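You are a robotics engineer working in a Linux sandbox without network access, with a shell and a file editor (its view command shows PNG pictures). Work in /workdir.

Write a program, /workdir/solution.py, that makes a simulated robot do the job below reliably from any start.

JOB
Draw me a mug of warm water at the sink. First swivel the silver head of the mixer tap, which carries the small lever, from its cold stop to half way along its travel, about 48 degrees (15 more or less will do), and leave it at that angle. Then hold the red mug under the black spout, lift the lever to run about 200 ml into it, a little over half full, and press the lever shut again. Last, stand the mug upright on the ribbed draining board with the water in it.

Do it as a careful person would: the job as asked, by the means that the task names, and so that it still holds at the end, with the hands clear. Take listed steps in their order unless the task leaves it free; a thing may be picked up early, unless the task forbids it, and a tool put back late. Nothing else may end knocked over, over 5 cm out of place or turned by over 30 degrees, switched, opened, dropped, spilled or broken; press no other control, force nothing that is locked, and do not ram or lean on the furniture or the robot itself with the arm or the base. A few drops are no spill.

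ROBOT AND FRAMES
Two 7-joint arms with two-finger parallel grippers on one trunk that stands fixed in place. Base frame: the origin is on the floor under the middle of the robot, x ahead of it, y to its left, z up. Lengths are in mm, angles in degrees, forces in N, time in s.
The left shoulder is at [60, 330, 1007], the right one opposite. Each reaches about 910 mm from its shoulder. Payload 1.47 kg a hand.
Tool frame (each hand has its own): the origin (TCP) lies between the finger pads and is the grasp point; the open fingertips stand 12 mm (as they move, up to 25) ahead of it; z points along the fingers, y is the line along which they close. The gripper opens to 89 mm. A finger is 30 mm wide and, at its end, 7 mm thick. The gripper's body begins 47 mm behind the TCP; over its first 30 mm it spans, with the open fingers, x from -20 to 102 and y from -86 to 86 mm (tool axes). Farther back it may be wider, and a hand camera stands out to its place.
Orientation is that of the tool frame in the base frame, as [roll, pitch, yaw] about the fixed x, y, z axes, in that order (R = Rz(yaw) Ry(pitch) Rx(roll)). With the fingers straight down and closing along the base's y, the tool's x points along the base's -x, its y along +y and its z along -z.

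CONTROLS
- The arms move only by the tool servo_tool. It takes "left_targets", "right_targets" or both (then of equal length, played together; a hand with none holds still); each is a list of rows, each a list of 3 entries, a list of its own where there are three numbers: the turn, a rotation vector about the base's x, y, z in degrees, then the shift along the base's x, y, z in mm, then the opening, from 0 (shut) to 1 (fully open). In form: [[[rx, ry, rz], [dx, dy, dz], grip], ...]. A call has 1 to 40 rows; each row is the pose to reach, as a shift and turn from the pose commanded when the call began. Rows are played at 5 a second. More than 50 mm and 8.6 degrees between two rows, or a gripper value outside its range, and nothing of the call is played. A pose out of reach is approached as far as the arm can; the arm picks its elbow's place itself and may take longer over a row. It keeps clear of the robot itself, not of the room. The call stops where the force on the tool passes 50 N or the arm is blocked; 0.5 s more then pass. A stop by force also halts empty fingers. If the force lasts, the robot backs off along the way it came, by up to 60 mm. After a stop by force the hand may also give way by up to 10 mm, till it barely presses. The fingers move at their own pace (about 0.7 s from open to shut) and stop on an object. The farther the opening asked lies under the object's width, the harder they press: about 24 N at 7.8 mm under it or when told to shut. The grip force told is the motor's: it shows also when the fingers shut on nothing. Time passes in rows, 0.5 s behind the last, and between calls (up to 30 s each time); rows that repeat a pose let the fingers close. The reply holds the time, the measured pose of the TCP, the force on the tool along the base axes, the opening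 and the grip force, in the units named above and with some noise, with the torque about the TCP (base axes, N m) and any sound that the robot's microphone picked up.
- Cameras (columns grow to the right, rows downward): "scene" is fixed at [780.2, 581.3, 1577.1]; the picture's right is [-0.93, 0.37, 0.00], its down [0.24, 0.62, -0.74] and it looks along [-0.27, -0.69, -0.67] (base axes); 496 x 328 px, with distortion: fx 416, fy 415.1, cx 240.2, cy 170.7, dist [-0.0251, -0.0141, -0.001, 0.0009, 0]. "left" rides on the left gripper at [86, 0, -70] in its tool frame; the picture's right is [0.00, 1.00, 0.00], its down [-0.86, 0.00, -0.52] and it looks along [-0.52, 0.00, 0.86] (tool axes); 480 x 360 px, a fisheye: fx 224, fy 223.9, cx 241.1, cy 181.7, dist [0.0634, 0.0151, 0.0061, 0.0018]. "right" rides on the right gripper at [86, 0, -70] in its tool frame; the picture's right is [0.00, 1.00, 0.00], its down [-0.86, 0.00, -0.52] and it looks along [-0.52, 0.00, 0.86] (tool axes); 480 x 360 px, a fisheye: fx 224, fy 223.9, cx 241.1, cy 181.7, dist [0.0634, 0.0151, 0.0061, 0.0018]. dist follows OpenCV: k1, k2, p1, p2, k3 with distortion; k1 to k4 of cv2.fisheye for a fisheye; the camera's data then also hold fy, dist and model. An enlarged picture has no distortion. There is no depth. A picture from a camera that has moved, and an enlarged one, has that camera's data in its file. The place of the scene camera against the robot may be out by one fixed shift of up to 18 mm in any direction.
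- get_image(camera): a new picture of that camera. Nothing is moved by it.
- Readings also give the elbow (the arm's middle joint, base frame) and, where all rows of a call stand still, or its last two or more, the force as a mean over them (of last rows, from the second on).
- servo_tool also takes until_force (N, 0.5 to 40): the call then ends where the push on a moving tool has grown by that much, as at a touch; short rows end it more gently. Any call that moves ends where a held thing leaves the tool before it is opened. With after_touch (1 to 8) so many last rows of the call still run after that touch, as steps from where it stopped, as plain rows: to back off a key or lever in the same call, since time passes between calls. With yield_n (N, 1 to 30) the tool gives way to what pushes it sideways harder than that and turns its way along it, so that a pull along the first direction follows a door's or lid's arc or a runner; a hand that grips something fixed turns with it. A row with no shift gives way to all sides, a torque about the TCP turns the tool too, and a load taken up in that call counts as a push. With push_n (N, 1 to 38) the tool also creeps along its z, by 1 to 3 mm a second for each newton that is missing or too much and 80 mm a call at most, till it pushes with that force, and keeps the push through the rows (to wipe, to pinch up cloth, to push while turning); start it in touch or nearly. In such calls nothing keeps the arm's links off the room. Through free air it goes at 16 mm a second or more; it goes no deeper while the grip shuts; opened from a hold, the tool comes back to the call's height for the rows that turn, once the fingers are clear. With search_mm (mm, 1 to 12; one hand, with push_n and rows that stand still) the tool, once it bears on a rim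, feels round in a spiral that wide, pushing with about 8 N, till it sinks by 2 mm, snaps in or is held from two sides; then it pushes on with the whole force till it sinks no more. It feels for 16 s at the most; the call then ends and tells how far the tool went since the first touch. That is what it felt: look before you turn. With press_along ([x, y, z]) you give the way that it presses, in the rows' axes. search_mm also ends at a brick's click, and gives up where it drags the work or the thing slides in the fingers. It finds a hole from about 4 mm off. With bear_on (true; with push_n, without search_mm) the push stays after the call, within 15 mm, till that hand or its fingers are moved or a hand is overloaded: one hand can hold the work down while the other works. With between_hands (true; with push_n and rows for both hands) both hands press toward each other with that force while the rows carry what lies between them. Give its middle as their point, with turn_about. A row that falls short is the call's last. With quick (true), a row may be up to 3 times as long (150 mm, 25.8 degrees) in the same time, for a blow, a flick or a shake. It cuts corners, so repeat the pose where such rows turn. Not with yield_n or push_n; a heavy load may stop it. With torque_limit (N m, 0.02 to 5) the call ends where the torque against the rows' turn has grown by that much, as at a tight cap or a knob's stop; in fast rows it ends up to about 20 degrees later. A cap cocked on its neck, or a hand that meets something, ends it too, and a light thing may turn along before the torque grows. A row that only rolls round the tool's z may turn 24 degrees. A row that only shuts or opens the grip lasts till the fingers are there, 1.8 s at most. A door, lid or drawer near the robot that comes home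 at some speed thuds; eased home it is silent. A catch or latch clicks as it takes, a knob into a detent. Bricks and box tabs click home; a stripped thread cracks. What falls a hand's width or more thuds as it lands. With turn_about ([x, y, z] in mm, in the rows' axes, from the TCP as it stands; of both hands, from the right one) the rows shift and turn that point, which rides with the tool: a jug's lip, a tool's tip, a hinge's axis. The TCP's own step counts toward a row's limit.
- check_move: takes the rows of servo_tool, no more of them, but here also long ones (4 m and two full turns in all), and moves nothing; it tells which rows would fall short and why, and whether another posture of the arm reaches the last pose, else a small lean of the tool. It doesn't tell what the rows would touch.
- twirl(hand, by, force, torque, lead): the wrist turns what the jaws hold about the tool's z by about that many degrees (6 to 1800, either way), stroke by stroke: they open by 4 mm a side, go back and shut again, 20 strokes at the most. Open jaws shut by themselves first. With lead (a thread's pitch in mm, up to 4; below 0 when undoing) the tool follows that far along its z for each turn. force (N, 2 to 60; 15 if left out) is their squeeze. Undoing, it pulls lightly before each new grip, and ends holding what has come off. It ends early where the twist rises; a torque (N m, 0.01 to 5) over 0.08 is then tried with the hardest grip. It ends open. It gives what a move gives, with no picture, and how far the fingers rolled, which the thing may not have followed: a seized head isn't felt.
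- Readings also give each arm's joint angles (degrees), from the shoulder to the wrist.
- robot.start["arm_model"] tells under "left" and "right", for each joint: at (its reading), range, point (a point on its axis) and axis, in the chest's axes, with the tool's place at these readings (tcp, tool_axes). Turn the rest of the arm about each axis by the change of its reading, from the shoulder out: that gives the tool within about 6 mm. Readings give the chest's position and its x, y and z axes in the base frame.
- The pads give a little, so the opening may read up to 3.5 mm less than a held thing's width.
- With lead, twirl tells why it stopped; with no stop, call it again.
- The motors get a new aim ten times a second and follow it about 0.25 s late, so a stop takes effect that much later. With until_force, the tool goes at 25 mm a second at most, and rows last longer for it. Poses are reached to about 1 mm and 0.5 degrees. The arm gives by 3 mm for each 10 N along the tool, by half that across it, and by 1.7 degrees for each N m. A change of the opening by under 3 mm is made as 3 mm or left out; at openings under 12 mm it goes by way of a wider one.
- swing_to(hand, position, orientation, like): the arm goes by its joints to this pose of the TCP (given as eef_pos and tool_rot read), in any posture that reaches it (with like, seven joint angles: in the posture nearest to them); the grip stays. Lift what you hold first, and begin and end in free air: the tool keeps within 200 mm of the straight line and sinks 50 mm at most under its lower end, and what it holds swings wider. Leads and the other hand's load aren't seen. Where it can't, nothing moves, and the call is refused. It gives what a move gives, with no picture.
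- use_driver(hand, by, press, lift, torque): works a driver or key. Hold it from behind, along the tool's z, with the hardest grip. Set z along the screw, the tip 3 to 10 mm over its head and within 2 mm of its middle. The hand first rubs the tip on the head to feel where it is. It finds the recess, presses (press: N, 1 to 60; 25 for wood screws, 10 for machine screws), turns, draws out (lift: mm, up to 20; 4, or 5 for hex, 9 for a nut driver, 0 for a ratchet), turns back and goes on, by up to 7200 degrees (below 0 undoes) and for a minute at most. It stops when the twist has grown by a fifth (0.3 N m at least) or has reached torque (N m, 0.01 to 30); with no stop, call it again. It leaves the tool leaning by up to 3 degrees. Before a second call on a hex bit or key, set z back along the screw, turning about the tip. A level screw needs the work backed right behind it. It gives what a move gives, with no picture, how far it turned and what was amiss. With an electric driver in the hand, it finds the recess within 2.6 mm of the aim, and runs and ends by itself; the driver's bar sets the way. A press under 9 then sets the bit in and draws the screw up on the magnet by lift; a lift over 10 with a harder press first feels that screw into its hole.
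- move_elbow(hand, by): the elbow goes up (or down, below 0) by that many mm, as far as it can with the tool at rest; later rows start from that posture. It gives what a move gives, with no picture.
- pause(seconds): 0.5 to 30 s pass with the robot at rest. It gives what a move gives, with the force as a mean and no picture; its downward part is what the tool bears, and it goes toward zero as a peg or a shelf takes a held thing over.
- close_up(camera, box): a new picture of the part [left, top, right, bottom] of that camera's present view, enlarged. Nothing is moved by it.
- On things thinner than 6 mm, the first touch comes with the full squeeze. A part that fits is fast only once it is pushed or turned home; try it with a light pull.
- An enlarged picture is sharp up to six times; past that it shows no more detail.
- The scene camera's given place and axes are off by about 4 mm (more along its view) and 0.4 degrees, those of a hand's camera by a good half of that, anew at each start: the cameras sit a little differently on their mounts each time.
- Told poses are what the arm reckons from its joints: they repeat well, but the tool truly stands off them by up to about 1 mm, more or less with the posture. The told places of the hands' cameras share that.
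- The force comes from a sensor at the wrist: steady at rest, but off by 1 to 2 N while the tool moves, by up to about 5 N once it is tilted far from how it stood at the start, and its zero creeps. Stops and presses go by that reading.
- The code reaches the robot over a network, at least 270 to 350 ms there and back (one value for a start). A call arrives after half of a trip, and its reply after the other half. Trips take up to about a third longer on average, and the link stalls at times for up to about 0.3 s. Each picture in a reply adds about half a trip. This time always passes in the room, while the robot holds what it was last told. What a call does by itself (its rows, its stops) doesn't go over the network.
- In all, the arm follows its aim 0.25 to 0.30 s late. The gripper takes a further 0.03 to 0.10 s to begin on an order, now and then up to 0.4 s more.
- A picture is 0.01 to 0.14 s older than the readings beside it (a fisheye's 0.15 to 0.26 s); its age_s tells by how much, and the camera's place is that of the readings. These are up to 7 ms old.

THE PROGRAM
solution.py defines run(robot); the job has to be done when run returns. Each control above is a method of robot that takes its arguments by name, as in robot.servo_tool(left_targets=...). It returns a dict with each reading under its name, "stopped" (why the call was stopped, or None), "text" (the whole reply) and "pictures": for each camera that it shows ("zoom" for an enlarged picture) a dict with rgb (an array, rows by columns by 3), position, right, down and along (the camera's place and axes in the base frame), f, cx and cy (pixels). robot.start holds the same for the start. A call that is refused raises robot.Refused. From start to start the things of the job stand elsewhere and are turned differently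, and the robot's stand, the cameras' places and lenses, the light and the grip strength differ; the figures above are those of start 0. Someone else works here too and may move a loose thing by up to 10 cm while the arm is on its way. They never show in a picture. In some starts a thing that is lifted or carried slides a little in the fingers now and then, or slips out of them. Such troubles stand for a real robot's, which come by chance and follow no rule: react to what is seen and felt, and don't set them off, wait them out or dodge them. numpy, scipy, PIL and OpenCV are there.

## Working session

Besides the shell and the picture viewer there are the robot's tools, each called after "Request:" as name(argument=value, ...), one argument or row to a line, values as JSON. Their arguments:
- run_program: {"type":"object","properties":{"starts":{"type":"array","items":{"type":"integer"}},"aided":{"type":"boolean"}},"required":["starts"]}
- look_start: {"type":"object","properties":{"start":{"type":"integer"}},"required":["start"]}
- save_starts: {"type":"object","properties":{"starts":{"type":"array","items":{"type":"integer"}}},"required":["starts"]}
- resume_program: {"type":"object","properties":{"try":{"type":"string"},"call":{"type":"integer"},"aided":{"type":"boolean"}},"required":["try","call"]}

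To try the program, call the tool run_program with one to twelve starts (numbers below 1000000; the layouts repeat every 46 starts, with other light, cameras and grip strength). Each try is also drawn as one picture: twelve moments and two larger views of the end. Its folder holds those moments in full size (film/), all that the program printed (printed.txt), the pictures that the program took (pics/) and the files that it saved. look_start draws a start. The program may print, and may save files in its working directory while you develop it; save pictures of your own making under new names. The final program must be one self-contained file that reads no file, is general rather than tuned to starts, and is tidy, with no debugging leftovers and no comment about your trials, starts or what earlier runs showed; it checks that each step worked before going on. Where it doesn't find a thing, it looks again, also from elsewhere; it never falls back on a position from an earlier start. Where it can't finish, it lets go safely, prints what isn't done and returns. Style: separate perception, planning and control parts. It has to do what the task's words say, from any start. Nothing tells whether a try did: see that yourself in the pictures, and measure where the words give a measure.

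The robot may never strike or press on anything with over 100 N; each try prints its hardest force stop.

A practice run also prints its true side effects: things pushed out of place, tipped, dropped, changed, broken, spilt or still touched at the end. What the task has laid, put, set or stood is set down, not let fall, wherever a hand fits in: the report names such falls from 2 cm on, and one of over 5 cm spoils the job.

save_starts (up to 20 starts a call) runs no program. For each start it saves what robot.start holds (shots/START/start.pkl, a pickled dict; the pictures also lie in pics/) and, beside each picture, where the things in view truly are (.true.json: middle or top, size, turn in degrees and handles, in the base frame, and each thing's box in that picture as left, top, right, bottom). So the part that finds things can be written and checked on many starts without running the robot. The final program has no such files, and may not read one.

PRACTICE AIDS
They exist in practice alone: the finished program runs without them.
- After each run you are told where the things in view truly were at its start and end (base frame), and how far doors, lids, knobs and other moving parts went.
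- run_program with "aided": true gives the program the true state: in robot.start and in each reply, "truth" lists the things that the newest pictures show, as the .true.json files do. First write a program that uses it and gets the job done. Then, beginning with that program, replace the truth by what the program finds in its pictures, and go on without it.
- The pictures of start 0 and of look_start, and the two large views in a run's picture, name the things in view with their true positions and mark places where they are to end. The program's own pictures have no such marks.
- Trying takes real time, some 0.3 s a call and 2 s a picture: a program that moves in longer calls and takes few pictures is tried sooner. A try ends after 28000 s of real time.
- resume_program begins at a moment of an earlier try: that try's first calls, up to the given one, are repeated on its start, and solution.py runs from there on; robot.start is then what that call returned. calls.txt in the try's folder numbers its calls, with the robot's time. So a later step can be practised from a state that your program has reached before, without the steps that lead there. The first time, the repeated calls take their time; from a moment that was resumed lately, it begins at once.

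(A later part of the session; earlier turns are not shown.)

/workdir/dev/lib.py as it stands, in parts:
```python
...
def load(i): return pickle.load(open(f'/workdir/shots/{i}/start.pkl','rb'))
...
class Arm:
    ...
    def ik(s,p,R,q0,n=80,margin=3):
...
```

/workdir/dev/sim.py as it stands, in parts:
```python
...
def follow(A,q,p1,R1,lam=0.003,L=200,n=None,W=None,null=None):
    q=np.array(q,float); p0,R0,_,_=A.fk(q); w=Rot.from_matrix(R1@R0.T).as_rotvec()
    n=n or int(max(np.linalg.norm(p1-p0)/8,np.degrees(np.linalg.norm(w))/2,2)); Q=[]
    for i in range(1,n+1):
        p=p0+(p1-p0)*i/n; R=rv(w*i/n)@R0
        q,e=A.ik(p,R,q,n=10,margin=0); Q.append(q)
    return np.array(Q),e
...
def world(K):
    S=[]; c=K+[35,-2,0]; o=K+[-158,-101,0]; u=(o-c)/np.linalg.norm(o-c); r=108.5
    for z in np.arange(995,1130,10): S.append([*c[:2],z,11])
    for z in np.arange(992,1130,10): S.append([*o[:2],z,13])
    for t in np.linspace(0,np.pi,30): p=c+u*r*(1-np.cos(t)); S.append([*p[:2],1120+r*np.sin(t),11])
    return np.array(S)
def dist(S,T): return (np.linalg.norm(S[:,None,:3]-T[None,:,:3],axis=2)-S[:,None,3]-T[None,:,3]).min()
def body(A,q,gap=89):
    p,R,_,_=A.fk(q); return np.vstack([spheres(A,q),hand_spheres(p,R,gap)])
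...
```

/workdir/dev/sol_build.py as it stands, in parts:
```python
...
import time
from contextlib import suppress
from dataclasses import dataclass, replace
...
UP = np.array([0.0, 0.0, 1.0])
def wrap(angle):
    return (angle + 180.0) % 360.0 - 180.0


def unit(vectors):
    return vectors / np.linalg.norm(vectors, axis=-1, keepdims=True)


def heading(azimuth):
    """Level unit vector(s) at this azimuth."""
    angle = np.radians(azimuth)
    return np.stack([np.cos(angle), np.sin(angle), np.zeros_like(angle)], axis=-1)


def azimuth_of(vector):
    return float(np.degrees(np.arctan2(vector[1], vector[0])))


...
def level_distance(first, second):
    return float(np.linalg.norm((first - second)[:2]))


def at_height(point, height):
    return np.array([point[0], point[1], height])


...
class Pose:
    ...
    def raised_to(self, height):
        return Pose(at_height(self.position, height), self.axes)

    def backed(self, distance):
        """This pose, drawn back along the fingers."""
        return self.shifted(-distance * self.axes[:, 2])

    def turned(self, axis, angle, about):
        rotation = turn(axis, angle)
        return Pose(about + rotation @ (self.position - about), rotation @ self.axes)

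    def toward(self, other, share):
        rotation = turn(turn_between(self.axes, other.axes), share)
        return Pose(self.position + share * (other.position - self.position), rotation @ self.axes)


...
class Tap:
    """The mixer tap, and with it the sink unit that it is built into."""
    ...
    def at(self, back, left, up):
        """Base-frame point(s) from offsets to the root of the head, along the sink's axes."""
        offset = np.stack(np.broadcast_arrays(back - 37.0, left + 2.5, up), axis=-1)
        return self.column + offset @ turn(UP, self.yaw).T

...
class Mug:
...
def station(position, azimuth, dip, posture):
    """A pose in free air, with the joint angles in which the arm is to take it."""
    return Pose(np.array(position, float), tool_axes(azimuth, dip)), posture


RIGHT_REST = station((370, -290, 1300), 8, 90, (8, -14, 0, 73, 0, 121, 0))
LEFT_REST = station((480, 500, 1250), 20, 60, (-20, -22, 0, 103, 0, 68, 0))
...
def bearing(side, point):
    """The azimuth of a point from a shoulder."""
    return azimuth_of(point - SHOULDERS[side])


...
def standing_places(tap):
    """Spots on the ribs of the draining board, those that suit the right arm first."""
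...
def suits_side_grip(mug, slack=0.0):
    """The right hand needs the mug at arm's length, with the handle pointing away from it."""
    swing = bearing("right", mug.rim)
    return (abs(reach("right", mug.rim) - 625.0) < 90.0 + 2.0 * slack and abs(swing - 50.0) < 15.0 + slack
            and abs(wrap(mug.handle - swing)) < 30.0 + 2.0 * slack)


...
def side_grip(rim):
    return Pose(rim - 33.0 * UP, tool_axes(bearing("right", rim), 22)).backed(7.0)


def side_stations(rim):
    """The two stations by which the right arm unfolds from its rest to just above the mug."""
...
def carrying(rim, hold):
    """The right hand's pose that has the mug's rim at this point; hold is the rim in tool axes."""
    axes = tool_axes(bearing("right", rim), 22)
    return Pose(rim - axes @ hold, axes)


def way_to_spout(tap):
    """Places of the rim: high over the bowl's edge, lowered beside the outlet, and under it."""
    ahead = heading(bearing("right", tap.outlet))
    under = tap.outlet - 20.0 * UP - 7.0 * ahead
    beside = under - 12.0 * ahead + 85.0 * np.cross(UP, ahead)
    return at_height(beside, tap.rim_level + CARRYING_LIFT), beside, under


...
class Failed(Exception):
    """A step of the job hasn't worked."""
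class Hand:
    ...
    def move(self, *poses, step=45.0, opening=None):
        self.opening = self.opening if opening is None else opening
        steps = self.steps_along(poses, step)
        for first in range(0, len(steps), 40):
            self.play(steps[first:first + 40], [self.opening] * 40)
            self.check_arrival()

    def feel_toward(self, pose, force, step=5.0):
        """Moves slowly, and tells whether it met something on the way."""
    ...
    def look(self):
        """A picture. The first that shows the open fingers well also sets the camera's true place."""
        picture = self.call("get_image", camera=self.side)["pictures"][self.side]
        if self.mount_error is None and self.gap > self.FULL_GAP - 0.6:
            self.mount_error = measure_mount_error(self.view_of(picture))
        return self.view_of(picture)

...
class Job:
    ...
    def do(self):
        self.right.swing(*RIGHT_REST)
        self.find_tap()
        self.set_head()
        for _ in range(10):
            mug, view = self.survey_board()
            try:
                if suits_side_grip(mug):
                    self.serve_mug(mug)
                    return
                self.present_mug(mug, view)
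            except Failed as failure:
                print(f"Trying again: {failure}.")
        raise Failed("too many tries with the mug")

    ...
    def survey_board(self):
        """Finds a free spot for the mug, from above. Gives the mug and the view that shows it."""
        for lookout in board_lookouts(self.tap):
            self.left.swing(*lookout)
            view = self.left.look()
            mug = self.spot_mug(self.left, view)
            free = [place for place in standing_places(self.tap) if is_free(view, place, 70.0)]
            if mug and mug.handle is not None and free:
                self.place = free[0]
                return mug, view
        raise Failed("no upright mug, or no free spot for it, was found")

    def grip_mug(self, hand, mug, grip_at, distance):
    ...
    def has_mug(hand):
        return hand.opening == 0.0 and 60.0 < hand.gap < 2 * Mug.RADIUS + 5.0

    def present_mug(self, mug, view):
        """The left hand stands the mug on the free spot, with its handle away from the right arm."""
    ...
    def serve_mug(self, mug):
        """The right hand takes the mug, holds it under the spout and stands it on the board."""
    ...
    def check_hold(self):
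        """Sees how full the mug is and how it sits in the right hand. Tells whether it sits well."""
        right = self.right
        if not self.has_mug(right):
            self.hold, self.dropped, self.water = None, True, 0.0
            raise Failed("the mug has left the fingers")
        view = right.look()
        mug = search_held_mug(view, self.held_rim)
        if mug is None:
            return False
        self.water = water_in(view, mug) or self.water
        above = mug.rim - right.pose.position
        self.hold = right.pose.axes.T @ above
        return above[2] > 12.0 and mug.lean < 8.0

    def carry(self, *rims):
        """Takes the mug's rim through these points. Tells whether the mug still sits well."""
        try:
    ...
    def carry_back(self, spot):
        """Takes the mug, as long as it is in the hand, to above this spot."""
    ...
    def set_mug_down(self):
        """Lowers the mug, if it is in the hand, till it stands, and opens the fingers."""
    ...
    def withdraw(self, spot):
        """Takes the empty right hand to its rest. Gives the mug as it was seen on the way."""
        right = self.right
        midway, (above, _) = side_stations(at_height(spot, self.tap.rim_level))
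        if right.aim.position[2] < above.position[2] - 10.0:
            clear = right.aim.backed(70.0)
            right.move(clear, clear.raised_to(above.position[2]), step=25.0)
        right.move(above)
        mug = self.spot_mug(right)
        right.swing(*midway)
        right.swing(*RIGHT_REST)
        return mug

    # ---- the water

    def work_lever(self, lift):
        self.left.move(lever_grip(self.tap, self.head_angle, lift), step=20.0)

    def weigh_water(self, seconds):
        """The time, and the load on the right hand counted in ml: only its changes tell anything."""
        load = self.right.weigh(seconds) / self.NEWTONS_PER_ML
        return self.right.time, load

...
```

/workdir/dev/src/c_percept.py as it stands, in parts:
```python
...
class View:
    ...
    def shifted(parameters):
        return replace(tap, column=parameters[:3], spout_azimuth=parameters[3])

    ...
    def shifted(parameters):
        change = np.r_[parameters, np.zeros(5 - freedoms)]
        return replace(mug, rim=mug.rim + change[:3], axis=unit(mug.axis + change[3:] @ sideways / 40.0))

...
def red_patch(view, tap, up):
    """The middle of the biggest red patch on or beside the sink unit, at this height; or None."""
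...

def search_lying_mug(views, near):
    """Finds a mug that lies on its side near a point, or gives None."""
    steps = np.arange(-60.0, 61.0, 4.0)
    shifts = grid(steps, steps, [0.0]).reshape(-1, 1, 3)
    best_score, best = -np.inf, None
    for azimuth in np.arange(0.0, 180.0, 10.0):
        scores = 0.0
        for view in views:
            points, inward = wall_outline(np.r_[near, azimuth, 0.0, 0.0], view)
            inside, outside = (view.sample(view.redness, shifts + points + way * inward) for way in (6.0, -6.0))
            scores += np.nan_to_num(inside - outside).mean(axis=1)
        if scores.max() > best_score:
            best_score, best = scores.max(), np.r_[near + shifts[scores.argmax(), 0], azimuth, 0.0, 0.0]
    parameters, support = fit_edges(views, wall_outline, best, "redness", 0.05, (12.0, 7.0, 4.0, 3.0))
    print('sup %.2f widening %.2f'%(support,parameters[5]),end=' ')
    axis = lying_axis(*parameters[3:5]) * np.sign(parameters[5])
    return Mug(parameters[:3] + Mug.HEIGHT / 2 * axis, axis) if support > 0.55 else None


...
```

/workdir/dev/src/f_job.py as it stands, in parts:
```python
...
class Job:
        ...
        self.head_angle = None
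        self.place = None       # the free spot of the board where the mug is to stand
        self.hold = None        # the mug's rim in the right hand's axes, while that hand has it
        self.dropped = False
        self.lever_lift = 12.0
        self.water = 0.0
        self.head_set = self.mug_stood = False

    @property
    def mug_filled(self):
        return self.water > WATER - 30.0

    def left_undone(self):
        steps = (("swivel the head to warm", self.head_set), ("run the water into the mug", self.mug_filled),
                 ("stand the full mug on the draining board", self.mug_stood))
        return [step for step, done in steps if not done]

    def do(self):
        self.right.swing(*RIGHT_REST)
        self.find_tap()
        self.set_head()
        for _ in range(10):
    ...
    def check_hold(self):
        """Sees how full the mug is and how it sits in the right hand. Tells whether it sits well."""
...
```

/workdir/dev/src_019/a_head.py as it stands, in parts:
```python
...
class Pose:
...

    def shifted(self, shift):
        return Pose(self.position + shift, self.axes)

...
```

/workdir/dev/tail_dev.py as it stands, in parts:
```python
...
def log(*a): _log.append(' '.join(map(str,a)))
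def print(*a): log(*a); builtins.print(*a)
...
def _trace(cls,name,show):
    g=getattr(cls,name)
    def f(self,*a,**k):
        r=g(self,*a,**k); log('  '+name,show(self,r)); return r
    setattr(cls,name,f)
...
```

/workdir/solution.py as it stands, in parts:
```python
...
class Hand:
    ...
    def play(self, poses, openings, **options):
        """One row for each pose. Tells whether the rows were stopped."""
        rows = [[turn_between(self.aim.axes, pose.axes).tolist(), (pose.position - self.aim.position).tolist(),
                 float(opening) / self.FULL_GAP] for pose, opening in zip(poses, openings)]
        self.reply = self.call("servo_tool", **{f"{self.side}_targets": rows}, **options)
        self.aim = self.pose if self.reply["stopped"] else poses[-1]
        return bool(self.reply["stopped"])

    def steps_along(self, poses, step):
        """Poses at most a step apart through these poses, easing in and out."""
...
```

```bash
cd /workdir/dev; python - <<'E'
def sub(f,a,b):
    s=open(f).read(); assert s.count(a)==1,(f,a,s.count(a)); open(f,'w').write(s.replace(a,b))
C='src/c_percept.py'; D='src/d_plan.py'; F='src/f_job.py'
sub(C,"    print('sup %.2f widening %.2f'%(support,parameters[5]),end=' ')\n","")
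sub(C,'''def search_lying_mug(views, near):
    """Finds a mug that lies on its side near a point, or gives None."""
    steps''','''def search_lying_mug(views, tap):
    """Finds a mug that lies on its side in the bowl, or gives None."""
    patches = [red_patch(view, tap, tap.BOWL_FLOOR + Mug.RADIUS) for view in views]
    patches = [patch for patch in patches if patch is not None]
    if not patches:
        return None
    near = np.median(patches, axis=0)
    steps''')
s=open(D).read()
s+='''

def clear_floor(tap):
    """Where the middle of a mug that lies in the bowl is clear of both the walls and the nozzle."""
    return tap.at(-215.0, -235.0, tap.BOWL_FLOOR + Mug.RADIUS)


def over_bowl(tap, roll):
    """The right hand straight above the clear floor, with its camera rolled this far from ahead."""
    position = clear_floor(tap) + 170.0 * UP
    swing = bearing("right", position)
    return station(position, swing + roll, 90, (swing, 5, 0, 60, 0, 55, -roll))


def lie_error(tap, mug):
    """The level shift and the twist that would bring a lying mug to the clear floor, rim ahead."""
    goal = clear_floor(tap)
    return at_height(goal - mug.middle, 0.0), wrap(bearing("right", goal) - azimuth_of(mug.axis))


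def lying_grip(mug, lean, camera_side):
    """A grip across a lying mug, with the hand leaning this way and its camera on that side."""
    along = unit(-lean - UP)
    along = unit(along - mug.axis * (along @ mug.axis - np.clip(along @ mug.axis, -0.38, 0.38)))
    closing = unit(np.cross(along, np.sign(mug.axis @ camera_side) * mug.axis))
    return Pose(mug.middle, np.column_stack([np.cross(closing, along), closing, along])).backed(9.0)


def way_to_clear_floor(tap, mug):
    """The grip on a lying mug, and then the poses that take it nearer to lying well.

    From the edge of the bowl it is only fetched, as the hand has to lean toward the clear floor.
    """
    shift, twist = lie_error(tap, mug)
    if np.linalg.norm(shift) > 45.0:
        grip, twist = lying_grip(mug, shift / 260.0, shift), 0.0
    else:
        grip, twist = lying_grip(mug, 0.0 * UP, heading(bearing("right", mug.middle))), np.clip(twist, -75.0, 75.0)
    return [grip] + [grip.turned(UP, share * twist, mug.middle).shifted(share * shift + 15.0 * UP)
                     for share in np.linspace(0.0, 1.0, 4)]


def righting_grip(mug):
    """The side grip, for a mug that lies: the hand leans over its rim."""
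    return lying_grip(mug, np.tan(np.radians(22.0)) * mug.axis, mug.axis).shifted(4.0 * mug.axis)
'''
open(D,'w').write(s)
sub(F,'''            try:
                if suits_side_grip(mug):
                    self.serve_mug(mug)
                    return
                self.present_mug(mug, view)
''','''            try:
                if mug is None:
                    self.rescue_mug()
                elif not suits_side_grip(mug):
                    self.present_mug(mug, view)
                else:
                    self.serve_mug(mug)
                    return
''')
sub(F,'''        """Finds a free spot for the mug, from above. Gives the mug and the view that shows it."""''',
'''        """Finds a free spot for the mug. Gives the mug, if it stands upright, and the view of it."""''')
sub(F,'''            if mug and mug.handle is not None and free:
                self.place = free[0]
                return mug, view
        raise Failed("no upright mug, or no free spot for it, was found")
''','''            if free:
                self.place = free[0]
                if mug and mug.handle is not None:
                    return mug, view
        if self.place is None:
            raise Failed("no free spot was found on the draining board")
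        return None, None
''')
sub(F,'''        if right.aim.position[2] < above.position[2] - 10.0:
            clear = right.aim.backed(70.0)
''','''        if level_distance(right.aim.position, self.tap.outlet) < 70.0:
            right.move(side_grip(way_to_spout(self.tap)[1]))
        if right.aim.position[2] < above.position[2] - 10.0:
            clear = right.aim if self.dropped else right.aim.backed(70.0)
''')
sub(F,'''    # ---- the water
''','''    # ---- a mug that has fallen into the bowl

    def find_lying_mug(self):
        views = []
        for roll in (120.0, -120.0, 0.0):
            self.right.swing(*over_bowl(self.tap, roll))
            views.append(self.right.look())
        mug = search_lying_mug(views, self.tap)
        if mug is None:
            raise Failed("the mug neither stands on the sink unit nor lies in its bowl")
        return mug

    @contextmanager
    def down_in_bowl(self, grip):
        """Grips the lying mug. Afterwards the hand goes back up; if a step has failed, without it."""
        right = self.right
        roll = wrap(azimuth_of(grip.axes[:, 0]) - bearing("right", clear_floor(self.tap)))
        right.swing(*over_bowl(self.tap, np.clip(roll, -165.0, 165.0)))
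        try:
            right.move(grip.backed(110.0), grip.backed(75.0), step=30.0)
            touched = right.feel_toward(grip, 5.0)
            if touched and np.linalg.norm(right.pose.position - grip.position) > 6.0:
                raise Failed("the fingers met something on their way to the mug")
            right.grip(0.0)
            if not self.has_mug(right):
                raise Failed("the fingers missed the mug")
            yield
        except Failed:
            right.grip(right.FULL_GAP)
            raise
        finally:
            roll = wrap(azimuth_of(right.aim.axes[:, 0]) - bearing("right", clear_floor(self.tap)))
            right.move(right.aim.backed(110.0), over_bowl(self.tap, roll)[0], step=30.0)

    def rescue_mug(self):
        """The right hand lays the mug ready on the bowl's floor, and stands it on the board."""
        right, tap = self.right, self.tap
        self.left.swing(*LEFT_REST)
        try:
            for _ in range(8):
                mug = self.find_lying_mug()
                shift, twist = lie_error(tap, mug)
                if np.linalg.norm(shift) < 45.0 and abs(twist) < 20.0:
                    break
                grip, *way = way_to_clear_floor(tap, mug)
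                with self.down_in_bowl(grip):
                    right.move(*way, step=25.0)
                    right.feel_toward(right.aim.shifted(-45.0 * UP), 4.0, step=3.0)
                    right.grip(right.FULL_GAP)
            else:
                raise Failed("the mug didn't come to lie well in the bowl")
            with self.down_in_bowl(righting_grip(mug)):
                self.hold, self.dropped = right.pose.axes.T @ (mug.rim - right.pose.position), False
        finally:
            right.swing(*RIGHT_REST)
        for pose, posture in side_stations(self.place + Mug.HEIGHT * UP):
            right.swing(pose, posture)
        self.carry_back(self.place)
        self.set_mug_down()
        self.withdraw(self.place)

    # ---- the water
''')
sub('src/a_head.py',"from contextlib import suppress","from contextlib import contextmanager, suppress")
E
sed -n 16,40p lib.py
cat > t_resc.py <<'E'
from sim import *
import tp
from tp import S
from sol_build import Tap,Mug,heading,UP,over_bowl,way_to_clear_floor,righting_grip,lie_error,clear_floor,RIGHT_REST,side_stations,side_grip,way_to_spout,bearing,wrap,azimuth_of,carrying,at_height,standing_places
A=Arm(load(0),'right'); rng=np.random.default_rng(0)
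def bowl(Sp,K):
    d=Sp[:,:3]-K; r=Sp[:,3]
    q=np.abs(d[:,:2]-[-172,-175])-np.array([185-70,188-70]); sd=-(np.linalg.norm(np.maximum(q,0),axis=1)+np.minimum(q.max(1),0)-70)
    above=d[:,2]+66
    wall=np.where(above>0,np.hypot(np.maximum(sd,0),above),sd)-r
    return wall.min(),(d[:,2]+202-r).min()
def rep(Q,K,gap=89):
    W=world(K); r=np.full(4,999.)
    for q in Q[::max(1,len(Q)//8)].tolist()+[Q[-1]]:
        Sp=body(A,np.array(q),gap); r=np.minimum(r,[dist(Sp,W),(Sp[:,1]-K[1]-Sp[:,3]+460).min(),*bowl(Sp,K)])
    return r
res={}
for Kx in(708,758,858):
  for Ky in(-11,-111):
    K=np.array([Kx,Ky,926.]); tap=Tap(K+[37,-2.5,0],0.0,-152.8); st={'q':np.array(RIGHT_REST[1],float)}
    def go(name,pose,seed=None):
        if seed is None: Q,e=follow(A,st['q'],pose.position,pose.axes)
        else: q1,e=A.ik(pose.position,pose.axes,np.array(seed,float),150); Q=np.linspace(st['q'],q1,17)[1:]
        st['q']=Q[-1]; res.setdefault(name,[]).append(np.r_[rep(Q,K),e,Q[-1]]); return res[name][-1]
    go('rest',*RIGHT_REST)
    for roll in(120,-120,0): go('look%d'%roll,*over_bowl(tap,roll))
    for back,left,az in ((-255,-247,-80),(-231,-267,-30),(-134,-190,-68),(-118,-198,-78),(-281,-90,90),(-130,-125,-50),(-163,-261,20),(-100,-150,10),(-100,-290,170),(-215,-235,100),(-215,-235,-170)):
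        ax=heading(az); m=Mug(tap.at(back,left,-163)+47.5*ax,ax); grip,*way=way_to_clear_floor(tap,m); n='%d,%d,%d '%(back,left,az)
        roll=wrap(azimuth_of(grip.axes[:,0])-bearing('right',clear_floor(tap)))
        go('x',*over_bowl(tap,np.clip(roll,-165,165))); go(n+'in',grip.backed(110)); go(n+'in',grip)
        for w in way: go(n+'way',w)
        go(n+'way',way[-1].backed(110))
    for off in(-20,20):
        ax=heading(bearing('right',clear_floor(tap))+off); m=Mug(clear_floor(tap)+47.5*ax,ax); g=righting_grip(m)
        go('x',*over_bowl(tap,off)); go('right',g.backed(110)); go('right',g)
    go('x',*over_bowl(tap,0)); go('torest',*RIGHT_REST)
    place=standing_places(tap)[0]; rim=place+95*UP
    for i,s_ in enumerate(side_stations(rim)): go('station%d'%i,*s_)
    high,beside,under=way_to_spout(tap); hold=np.array([31.4,0,-5.5])
    go('carry',carrying(rim+45*UP,hold)); q0=st['q']; above=side_stations(rim)[1][0]
    for sh in(0.3,0.6,1.0):
        st['q']=q0; p=carrying(rim+45*UP,hold).toward(carrying(high,hold),sh); go('carry',p); go('up',p.raised_to(above.position[2])); go('above',above)
for k,v in res.items():
    v=np.array(v); print('%-20s spout %4d wall %4d bowl %4d floor %4d err'%(k,*v[:,:4].min(0)),v[:,4:6].max(0),v[:,6:].min(0).round(),v[:,6:].max(0).round())
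E
python t_resc.py
```

```text
class Arm:
    def __init__(s,st,hand):
        m=st['arm_model'][hand]; c=np.array(st['chest position'])
        s.at=np.array(m['at']); s.rng=np.array(m['range']); s.p=np.array(m['point'])+c
        s.ax=np.array(m['axis']); s.ax/=np.linalg.norm(s.ax,axis=1)[:,None]
        s.tcp=np.array(m['tcp'])+c; s.R=np.array(m['tool_axes']).T
    def fk(s,q):
        R=np.eye(3);t=np.zeros(3);P=[];A=[]
        for i in range(7):
            p=R@s.p[i]+t; a=R@s.ax[i]; P.append(p);A.append(a)
            th=np.radians(q[i]-s.at[i]); K=np.array([[0,-a[2],a[1]],[a[2],0,-a[0]],[-a[1],a[0],0]])
            Q=np.eye(3)+np.sin(th)*K+(1-np.cos(th))*K@K
            R=Q@R; t=Q@(t-p)+p
        return R@s.tcp+t,R@s.R,np.array(P),np.array(A)
    def ik(s,p,R,q0,n=80,margin=3):
        q=np.array(q0,float)
        for k in range(n):
            t,Rt,P,A=s.fk(q)
            e=np.r_[(p-t)/200,Rot.from_matrix(R@Rt.T).as_rotvec()]
            if np.linalg.norm(e)<1e-3: return q,0
            J=np.vstack([np.cross(A,t-P).T/200,A.T])
            dq=J.T@np.linalg.solve(J@J.T+0.003*np.eye(6),e)
            dq*=min(1,0.3/np.abs(dq).max())
            q=np.clip(q+np.degrees(dq),s.rng[:,0]+margin,s.rng[:,1]-margin)
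        return q,np.linalg.norm(e)*200
rest                 spout  201 wall   23 bowl  101 floor  237 err [0.   7.85] [-13.  -0.  73.  -0. 121.  -1.] [-13.  -0.  73.  -0. 121.  -1.]
look120              spout   13 wall   24 bowl  101 floor  195 err [ 0.   10.98] [  -5.    0.   90.   -0.   57. -120.] [  24.    0.  128.   -0.   65. -120.]
look-120             spout   24 wall   34 bowl   95 floor  195 err [ 0.   10.98] [ -5.   0.  90.  -0.  57. 120.] [ 24.   0. 128.  -0.  65. 120.]
look0                spout   44 wall   34 bowl   94 floor  195 err [ 0.   10.98] [-5.  0. 90. -0. 57.  0.] [ 24.   0. 128.  -0.  65.   0.]
x                    spout   23 wall -106 bowl  -13 floor  -38 err [ 0.   10.98] [  -5.    0.   90.   -0.   57. -165.] [ 24.   0. 128.  -0.  65. 165.]
-255,-247,-80 in     spout   58 wall   30 bowl    8 floor   35 err [ 0.   10.71] [ -8.  -1. 106.  -0.  27. -90.] [ 30.  -0. 145.   0.  54.  89.]
-255,-247,-80 way    spout   58 wall   25 bowl    8 floor   42 err [ 0.   10.71] [  -2.   -1.   93.  -11.   30. -164.] [ 36.  16. 145.   0.  61.  89.]
-231,-267,-30 in     spout   50 wall   30 bowl   18 floor   35 err [0.   9.15] [ -3.  -2. 100.  -0.  29.  23.] [ 34.  -1. 140.   1.  56.  37.]
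-231,-267,-30 way    spout   60 wall   37 bowl   18 floor   42 err [0.   9.11] [-2. -2. 93. -6. 31. -0.] [ 36.   8. 139.   1.  60.  37.]
-134,-190,-68 in     spout   57 wall   34 bowl   52 floor   18 err [ 0.   11.89] [ 1. -0. 95.  9.  7. 38.] [ 43.   7. 139.  35.  34.  69.]
-134,-190,-68 way    spout   72 wall   28 bowl   10 floor   25 err [ 0.   11.26] [-17.   4.  96.   9.   5.  22.] [ 41.  16. 154.  47.  32.  69.]
-118,-198,-78 in     spout   53 wall   34 bowl   43 floor   16 err [ 0.   11.61] [ 1.  0. 94.  7.  3. 47.] [ 44.   8. 140.  35.  29.  80.]
-118,-198,-78 way    spout   73 wall   31 bowl    8 floor   24 err [ 0.   10.56] [-20.   3.  94.   6.  -2.  25.] [ 43.  23. 157.  55.  27.  81.]
-281,-90,90 in       spout   34 wall   34 bowl    6 floor   22 err [ 0.   15.53] [ 5.  1. 90. 20. 42. 73.] [ 39.  11. 136.  39.  72.  93.]
-281,-90,90 way      spout   50 wall  -15 bowl  -25 floor   29 err [ 0.  15.6] [12. -7. 54. 16. 43. 64.] [ 52.  11. 136.  38.  93.  92.]
-130,-125,-50 in     spout   39 wall   34 bowl   69 floor   11 err [ 0.   12.25] [ 4.  1. 92. 25. 12. -2.] [ 47.  13. 136.  62.  36.  37.]
-130,-125,-50 way    spout   52 wall   -4 bowl    3 floor   18 err [ 0.   12.81] [-14.  -5.  92.  25.  13. -17.] [ 45.  21. 152.  73.  41.  38.]
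-163,-261,20 in      spout   71 wall   34 bowl   26 floor   26 err [18.89 26.78] [ -1. -18.  98. -15.  16. 162.] [ 40.   0. 137.  -6.  44. 175.]
-163,-261,20 way     spout   68 wall   38 bowl   20 floor   34 err [ 31.77 133.95] [ -12. -118.   98.  -19.   15.  162.] [ 38.  -1. 147.  14.  42. 175.]
-100,-150,10 in      spout   21 wall  -20 bowl   67 floor   22 err [10.37 -0.73] [   6.    2.   87.  -17.    2. -175.] [ 53.  62. 136.  55.  31. 154.]
-100,-150,10 way     spout   46 wall -106 bowl   -5 floor   29 err [ 0.25 -0.23] [ -15.    5.   88.  -29.   -4. -175.] [ 51. 117. 158.  69.  34. 155.]
-100,-290,170 in     spout   45 wall   34 bowl    0 floor   27 err [ 0.   14.83] [   4.  -10.   90.  -45.    6. -162.] [  47.   -2.  137.  -15.   32. -125.]
-100,-290,170 way    spout   85 wall   14 bowl   -6 floor   35 err [ 0.   32.68] [ -20.  -27.   90.  -66.    4. -162.] [  45.   -6.  156.  -15.   32. -103.]
-215,-235,100 in     spout   53 wall   34 bowl   20 floor   35 err [ 0.   10.98] [ -0.   0.  95.  -0.  29. -89.] [ 37.   0. 137.  -0.  58.  90.]
-215,-235,100 way    spout   68 wall   36 bowl   19 floor   42 err [ 0.   23.66] [ -2. -16.  93.  -0.  32. -89.] [ 36.   0. 136.  12.  61. 163.]
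-215,-235,-170 in    spout   67 wall   34 bowl   41 floor   35 err [ 0.   10.98] [ -0.   0.  94.  -0.  29. -12.] [ 37.   0. 137.  -0.  58.   1.]
-215,-235,-170 way   spout   36 wall   24 bowl   27 floor   42 err [ 0.   21.72] [ -2. -11.  93. -12.  32. -87.] [ 36.  16. 136.   4.  61.  76.]
right                spout   20 wall   36 bowl   -9 floor  -52 err [126.77  14.53] [ 24.  -5.  -3.  -8.  61. -19.] [101.   4. 113.   8. 122.  19.]
torest               spout   36 wall   23 bowl  101 floor  219 err [0.   7.85] [-13.  -0.  73.  -0. 121.  -1.] [-13.  -0.  73.  -0. 121.  -1.]
station0             spout  126 wall   23 bowl  101 floor  237 err [ 0.   60.48] [-9.  0. 95. -0. 74.  0.] [-9.  0. 95. -0. 74.  0.]
station1             spout  191 wall   53 bowl  101 floor  237 err [ 0.   60.48] [-12.  -0. 145.  -0. -34.   0.] [  1.  -0. 158.  -0. -33.   0.]
carry                spout   18 wall   87 bowl   80 floor  216 err [ 0.   60.48] [  2. -17. 127.  -3. -52.  -0.] [ 24.  -0. 162.   3. -39.   5.]
up                   spout   12 wall   35 bowl   89 floor  225 err [ 0.   58.17] [-15. -14. 126.  -4. -35.  -9.] [ 14.  -2. 161.   9. -29.   4.]
above                spout   19 wall   36 bowl  101 floor  237 err [ 0.   61.02] [-12.  -2. 145.  -0. -34.  -1.] [  1.   2. 158.   1. -33.   0.]
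```

```bash
cd /workdir/dev; python - <<'E'
def sub(f,a,b):
    s=open(f).read(); assert s.count(a)==1,(f,a,s.count(a)); open(f,'w').write(s.replace(a,b))
C='src/c_percept.py'; D='src/d_plan.py'; F='src/f_job.py'
s=open(D).read(); s=s[:s.index('def clear_floor')]+'''def clear_floor(tap):
    """Where the middle of a mug that lies in the bowl is clear of both the walls and the nozzle."""
    return tap.at(-235.0, -230.0, tap.BOWL_FLOOR + Mug.RADIUS)


def over_bowl(tap, azimuth):
    """The right hand straight above the clear floor, with its camera toward this azimuth."""
    position = clear_floor(tap) + 170.0 * UP
    swing = bearing("right", position)
    return station(position, azimuth, 90, (swing, 5, 0, 110, 0, 60, wrap(swing - azimuth)))


def lie_error(tap, mug):
    """The level shift and the twist that would bring a lying mug to the clear floor, rim ahead."""
    goal = clear_floor(tap)
    return at_height(goal - mug.middle, 0.0), wrap(bearing("right", goal) - azimuth_of(mug.axis))


def lying_grip(mug, lean):
    """A grip across a lying mug, camera ahead; the hand leans by this offset for each mm of height."""
    along = unit(-lean - UP)
    along = unit(along - mug.axis * (along @ mug.axis - np.clip(along @ mug.axis, -0.38, 0.38)))
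    closing = unit(np.cross(along, mug.axis)) * np.sign(mug.axis @ heading(bearing("right", mug.middle)))
    return Pose(mug.middle, np.column_stack([np.cross(closing, along), closing, along])).backed(9.0)


def way_to_clear_floor(tap, mug):
    """The grip on a lying mug, and then the poses that take it a step nearer to lying ready.

    Near the bowl's walls the hand has to lean inward, which leaves no room for a twist.
    """
    shift, twist = lie_error(tap, mug)
    distance = np.linalg.norm(shift)
    grip = lying_grip(mug, shift / 320.0)
    twist = np.clip(twist, -70.0, 70.0) if distance < 45.0 else 0.0
    shift *= 85.0 / max(distance, 85.0)
    return [grip] + [grip.turned(UP, share * twist, mug.middle).shifted(share * shift + 15.0 * UP)
                     for share in np.linspace(0.0, 1.0, 4)]


def righting_grip(mug):
    """The side grip, for a mug that lies ready: the hand leans over its rim."""
    return lying_grip(mug, np.tan(np.radians(22.0)) * mug.axis).shifted(4.0 * mug.axis)
'''
open(D,'w').write(s)
sub(F,'''        for roll in (120.0, -120.0, 0.0):
            self.right.swing(*over_bowl(self.tap, roll))
''','''        for azimuth in (130.0, -110.0, 10.0):
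            self.right.swing(*over_bowl(self.tap, azimuth))
''')
sub(F,'''        roll = wrap(azimuth_of(grip.axes[:, 0]) - bearing("right", clear_floor(self.tap)))
        right.swing(*over_bowl(self.tap, np.clip(roll, -165.0, 165.0)))
        try:
            right.move(grip.backed(110.0), grip.backed(75.0), step=30.0)
''','''        try:
            right.move(over_bowl(self.tap, grip.camera_side)[0], grip.backed(60.0), step=30.0)
''')
sub(F,'''            roll = wrap(azimuth_of(right.aim.axes[:, 0]) - bearing("right", clear_floor(self.tap)))
            right.move(right.aim.backed(110.0), over_bowl(self.tap, roll)[0], step=30.0)
''','''            right.move(right.aim.backed(55.0), over_bowl(self.tap, right.aim.camera_side)[0], step=30.0)
''')
sub('src/a_head.py','''    def shifted(self, shift):''','''    @property
    def camera_side(self):
        """The azimuth to which the hand camera stands out."""
        return azimuth_of(self.axes[:, 0])

    def shifted(self, shift):''')
s=open('t_resc.py').read()
s=s.replace("for roll in(120,-120,0)","for roll in(130,-110,10)")
s=s.replace("""        roll=wrap(azimuth_of(grip.axes[:,0])-bearing('right',clear_floor(tap)))
        go('x',*over_bowl(tap,np.clip(roll,-165,165))); go(n+'in',grip.backed(110)); go(n+'in',grip)
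        for w in way: go(n+'way',w)
        go(n+'way',way[-1].backed(110))
""","""        go('x',*over_bowl(tap,10)); go(n,over_bowl(tap,grip.camera_side)[0]); go(n,grip.backed(60)); go(n,grip)
        for w in way: go(n,w)
        go(n,way[-1].shifted(-15*UP));go(n,way[-1].backed(55).shifted(-15*UP)); go(n,over_bowl(tap,way[-1].camera_side)[0])
""").replace("go('x',*over_bowl(tap,off)); go('right',g.backed(110))","go('x',*over_bowl(tap,10+off)); go('right',g.backed(60))").replace("(-215,-235,100),(-215,-235,-170)","(-225,-215,100),(-235,-230,-170),(-158,-150,90),(-200,-80,10),(-280,-280,-50)")
s=s.replace("for Kx in(708,758,858)","for Kx in(708,858)")
open('t_resc.py','w').write(s)
E
python t_resc.py | head -23
```

```text
rest                 spout  201 wall   23 bowl  101 floor  237 err [0.   7.85] [-13.  -0.  73.  -0. 121.  -1.] [-13.  -0.  73.  -0. 121.  -1.]
look130              spout   31 wall   24 bowl   98 floor  195 err [ 0.   12.17] [  -8.    0.   96.   -0.   56. -132.] [  21.    0.  132.   -0.   64. -118.]
look-110             spout   28 wall   31 bowl   90 floor  195 err [ 0.   12.16] [ -8.   0.  96.  -0.  56. 108.] [ 21.   0. 132.  -0.  64. 122.]
look10               spout   49 wall   31 bowl   90 floor  195 err [ 0.   12.16] [ -8.  -0.  96.  -0.  56. -12.] [ 21.   0. 132.  -0.  64.   2.]
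x                    spout   20 wall   22 bowl   37 floor   44 err [ 0.   12.16] [ -8.  -0.  96.  -0.  56. -32.] [ 21.   0. 132.  -0.  64.  22.]
-255,-247,-80        spout   28 wall   28 bowl   11 floor   31 err [ 0.   19.35] [  -9.  -12.   96.  -15.   26. -158.] [ 33.  13. 142.   5.  64.  86.]
-231,-267,-30        spout   49 wall   31 bowl   26 floor   30 err [ 0.   14.91] [ -9.  -8.  96. -16.  23.  -1.] [ 34.   8. 144.   2.  64.  51.]
-134,-190,-68        spout   49 wall   31 bowl   26 floor   18 err [ 0.   17.85] [ -9. -10.  95.   1.  -0.  33.] [ 43.  22. 153.  37.  64.  80.]
-118,-198,-78        spout   28 wall   28 bowl   25 floor   17 err [ 0.   18.95] [ -10.  -12.   93.   -1.   -3. -100.] [ 45.  30. 153.  33.  64.  84.]
-281,-90,90          spout   28 wall    7 bowl   -1 floor   27 err [ 0.   22.17] [  -9.   -9.   96.   -4.   35. -119.] [ 38.  20. 141.  44.  64. -74.]
-130,-125,-50        spout   35 wall   31 bowl   54 floor   13 err [ 0.   15.69] [-9. -8. 92.  0.  3. -7.] [ 46.  29. 145.  62.  64.  61.]
-163,-261,20         spout   60 wall   27 bowl   26 floor   26 err [ 0.   19.61] [ -9.  -8.  96. -30.   9. -23.] [ 39.   2. 153.   0.  64.  20.]
-100,-150,10         spout   42 wall   28 bowl   44 floor   25 err [ 0.   11.94] [ -9.  -1.  87.  -1.  -4. -63.] [ 49.  31. 146.  59.  64.   6.]
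-100,-290,170        spout   56 wall   23 bowl   -1 floor   28 err [ 0.   25.88] [ -9. -28.  90. -55.  -1.   5.] [ 47.   1. 148.   2.  64.  70.]
-225,-215,100        spout   28 wall   22 bowl   19 floor   33 err [ 0.   28.76] [ -9. -29.  96.  -6.  23. -93.] [ 35.  12. 144.  20.  64. 150.]
-235,-230,-170       spout   41 wall   26 bowl   34 floor   35 err [ 0.   20.51] [ -9.  -8.  96. -11.  28. -83.] [ 35.  16. 141.   3.  64.  73.]
-158,-150,90         spout   28 wall    7 bowl   25 floor   23 err [ 0.   17.14] [  -8.   -6.   96.   -6.   10. -139.] [ 43.  21. 149.  51.  64. -80.]
-200,-80,10          spout   38 wall   20 bowl   40 floor   14 err [ 0.   15.89] [ -8.  -1.  96.  -1.  21. -53.] [ 42.  14. 140.  56.  64.   6.]
-280,-280,-50        spout   29 wall   31 bowl    8 floor   24 err [ 0.  18.9] [ -9. -11.  87. -17.  37.  47.] [ 41.   7. 142.   3.  65.  73.]
right                spout   11 wall   33 bowl   34 floor   34 err [ 0.   15.04] [ 21.  -3.  57.  -8.  59. -16.] [ 54.   1. 118.   8.  90.  16.]
torest               spout   49 wall   23 bowl  101 floor  219 err [0.   7.85] [-13.  -0.  73.  -0. 121.  -1.] [-13.  -0.  73.  -0. 121.  -1.]
station0             spout  126 wall   23 bowl  101 floor  237 err [ 0.   60.48] [-9.  0. 95. -0. 74.  0.] [-9.  0. 95. -0. 74.  0.]
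station1             spout  191 wall   53 bowl  101 floor  237 err [ 0.   60.48] [-12.  -0. 145.  -0. -34.   0.] [  1.  -0. 158.  -0. -33.   0.]
```

```bash
cd /workdir/dev; python - <<'E'
def sub(f,a,b):
    s=open(f).read(); assert s.count(a)==1,(f,a,s.count(a)); open(f,'w').write(s.replace(a,b))
D='src/d_plan.py'; F='src/f_job.py'
sub(D,'''    goal = clear_floor(tap)
    return at_height(goal - mug.middle, 0.0), wrap(bearing("right", goal) - azimuth_of(mug.axis))
''','''    return at_height(clear_floor(tap) - mug.middle, 0.0), wrap(tap.yaw - azimuth_of(mug.axis))
''')
sub(F,"abs(twist) < 20.0","abs(twist) < 18.0")
E
cat > tail_drop.py <<'E'

# ---- dev only: let the mug go once on the way to the spout
_fill0=Job.fill_mug
def _fill(self):
    if getattr(self,'injected',0): return _fill0(self)
    self.injected=1
    r=self.right; tap=self.tap
    steps=r.steps_along([carrying(rim,self.hold) for rim in way_to_spout(tap)],24.0)
    seed=int(abs(r.robot.start['right_eef_pos'][0])*10)
    share=LO+(HI-LO)*np.random.default_rng(seed).random()
    k=min(int(share*len(steps)),len(steps)-1)
    log('drop row',k,'of',len(steps),steps[k].position-tap.at(0,0,0))
    rest=steps[k:k+1]
    r.play(steps[:k]+rest,[0.0]*k+[86.0]*len(rest))
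    r.grip(86.0); r.grip(0.0)
    self.check_hold()
Job.fill_mug=_fill
_trace(Job,'find_lying_mug',lambda s,r:(r.middle-s.tap.at(0,0,0),round(azimuth_of(r.axis)),round(r.lean),s.right.robot.T['mug']))
LO,HI=0.42,1.08
E
./build.sh dev; cat tail_drop.py >> ../solution.py; python -m pyflakes ../solution.py 2>/dev/null | head
```

```text
1277 ../solution.py
```

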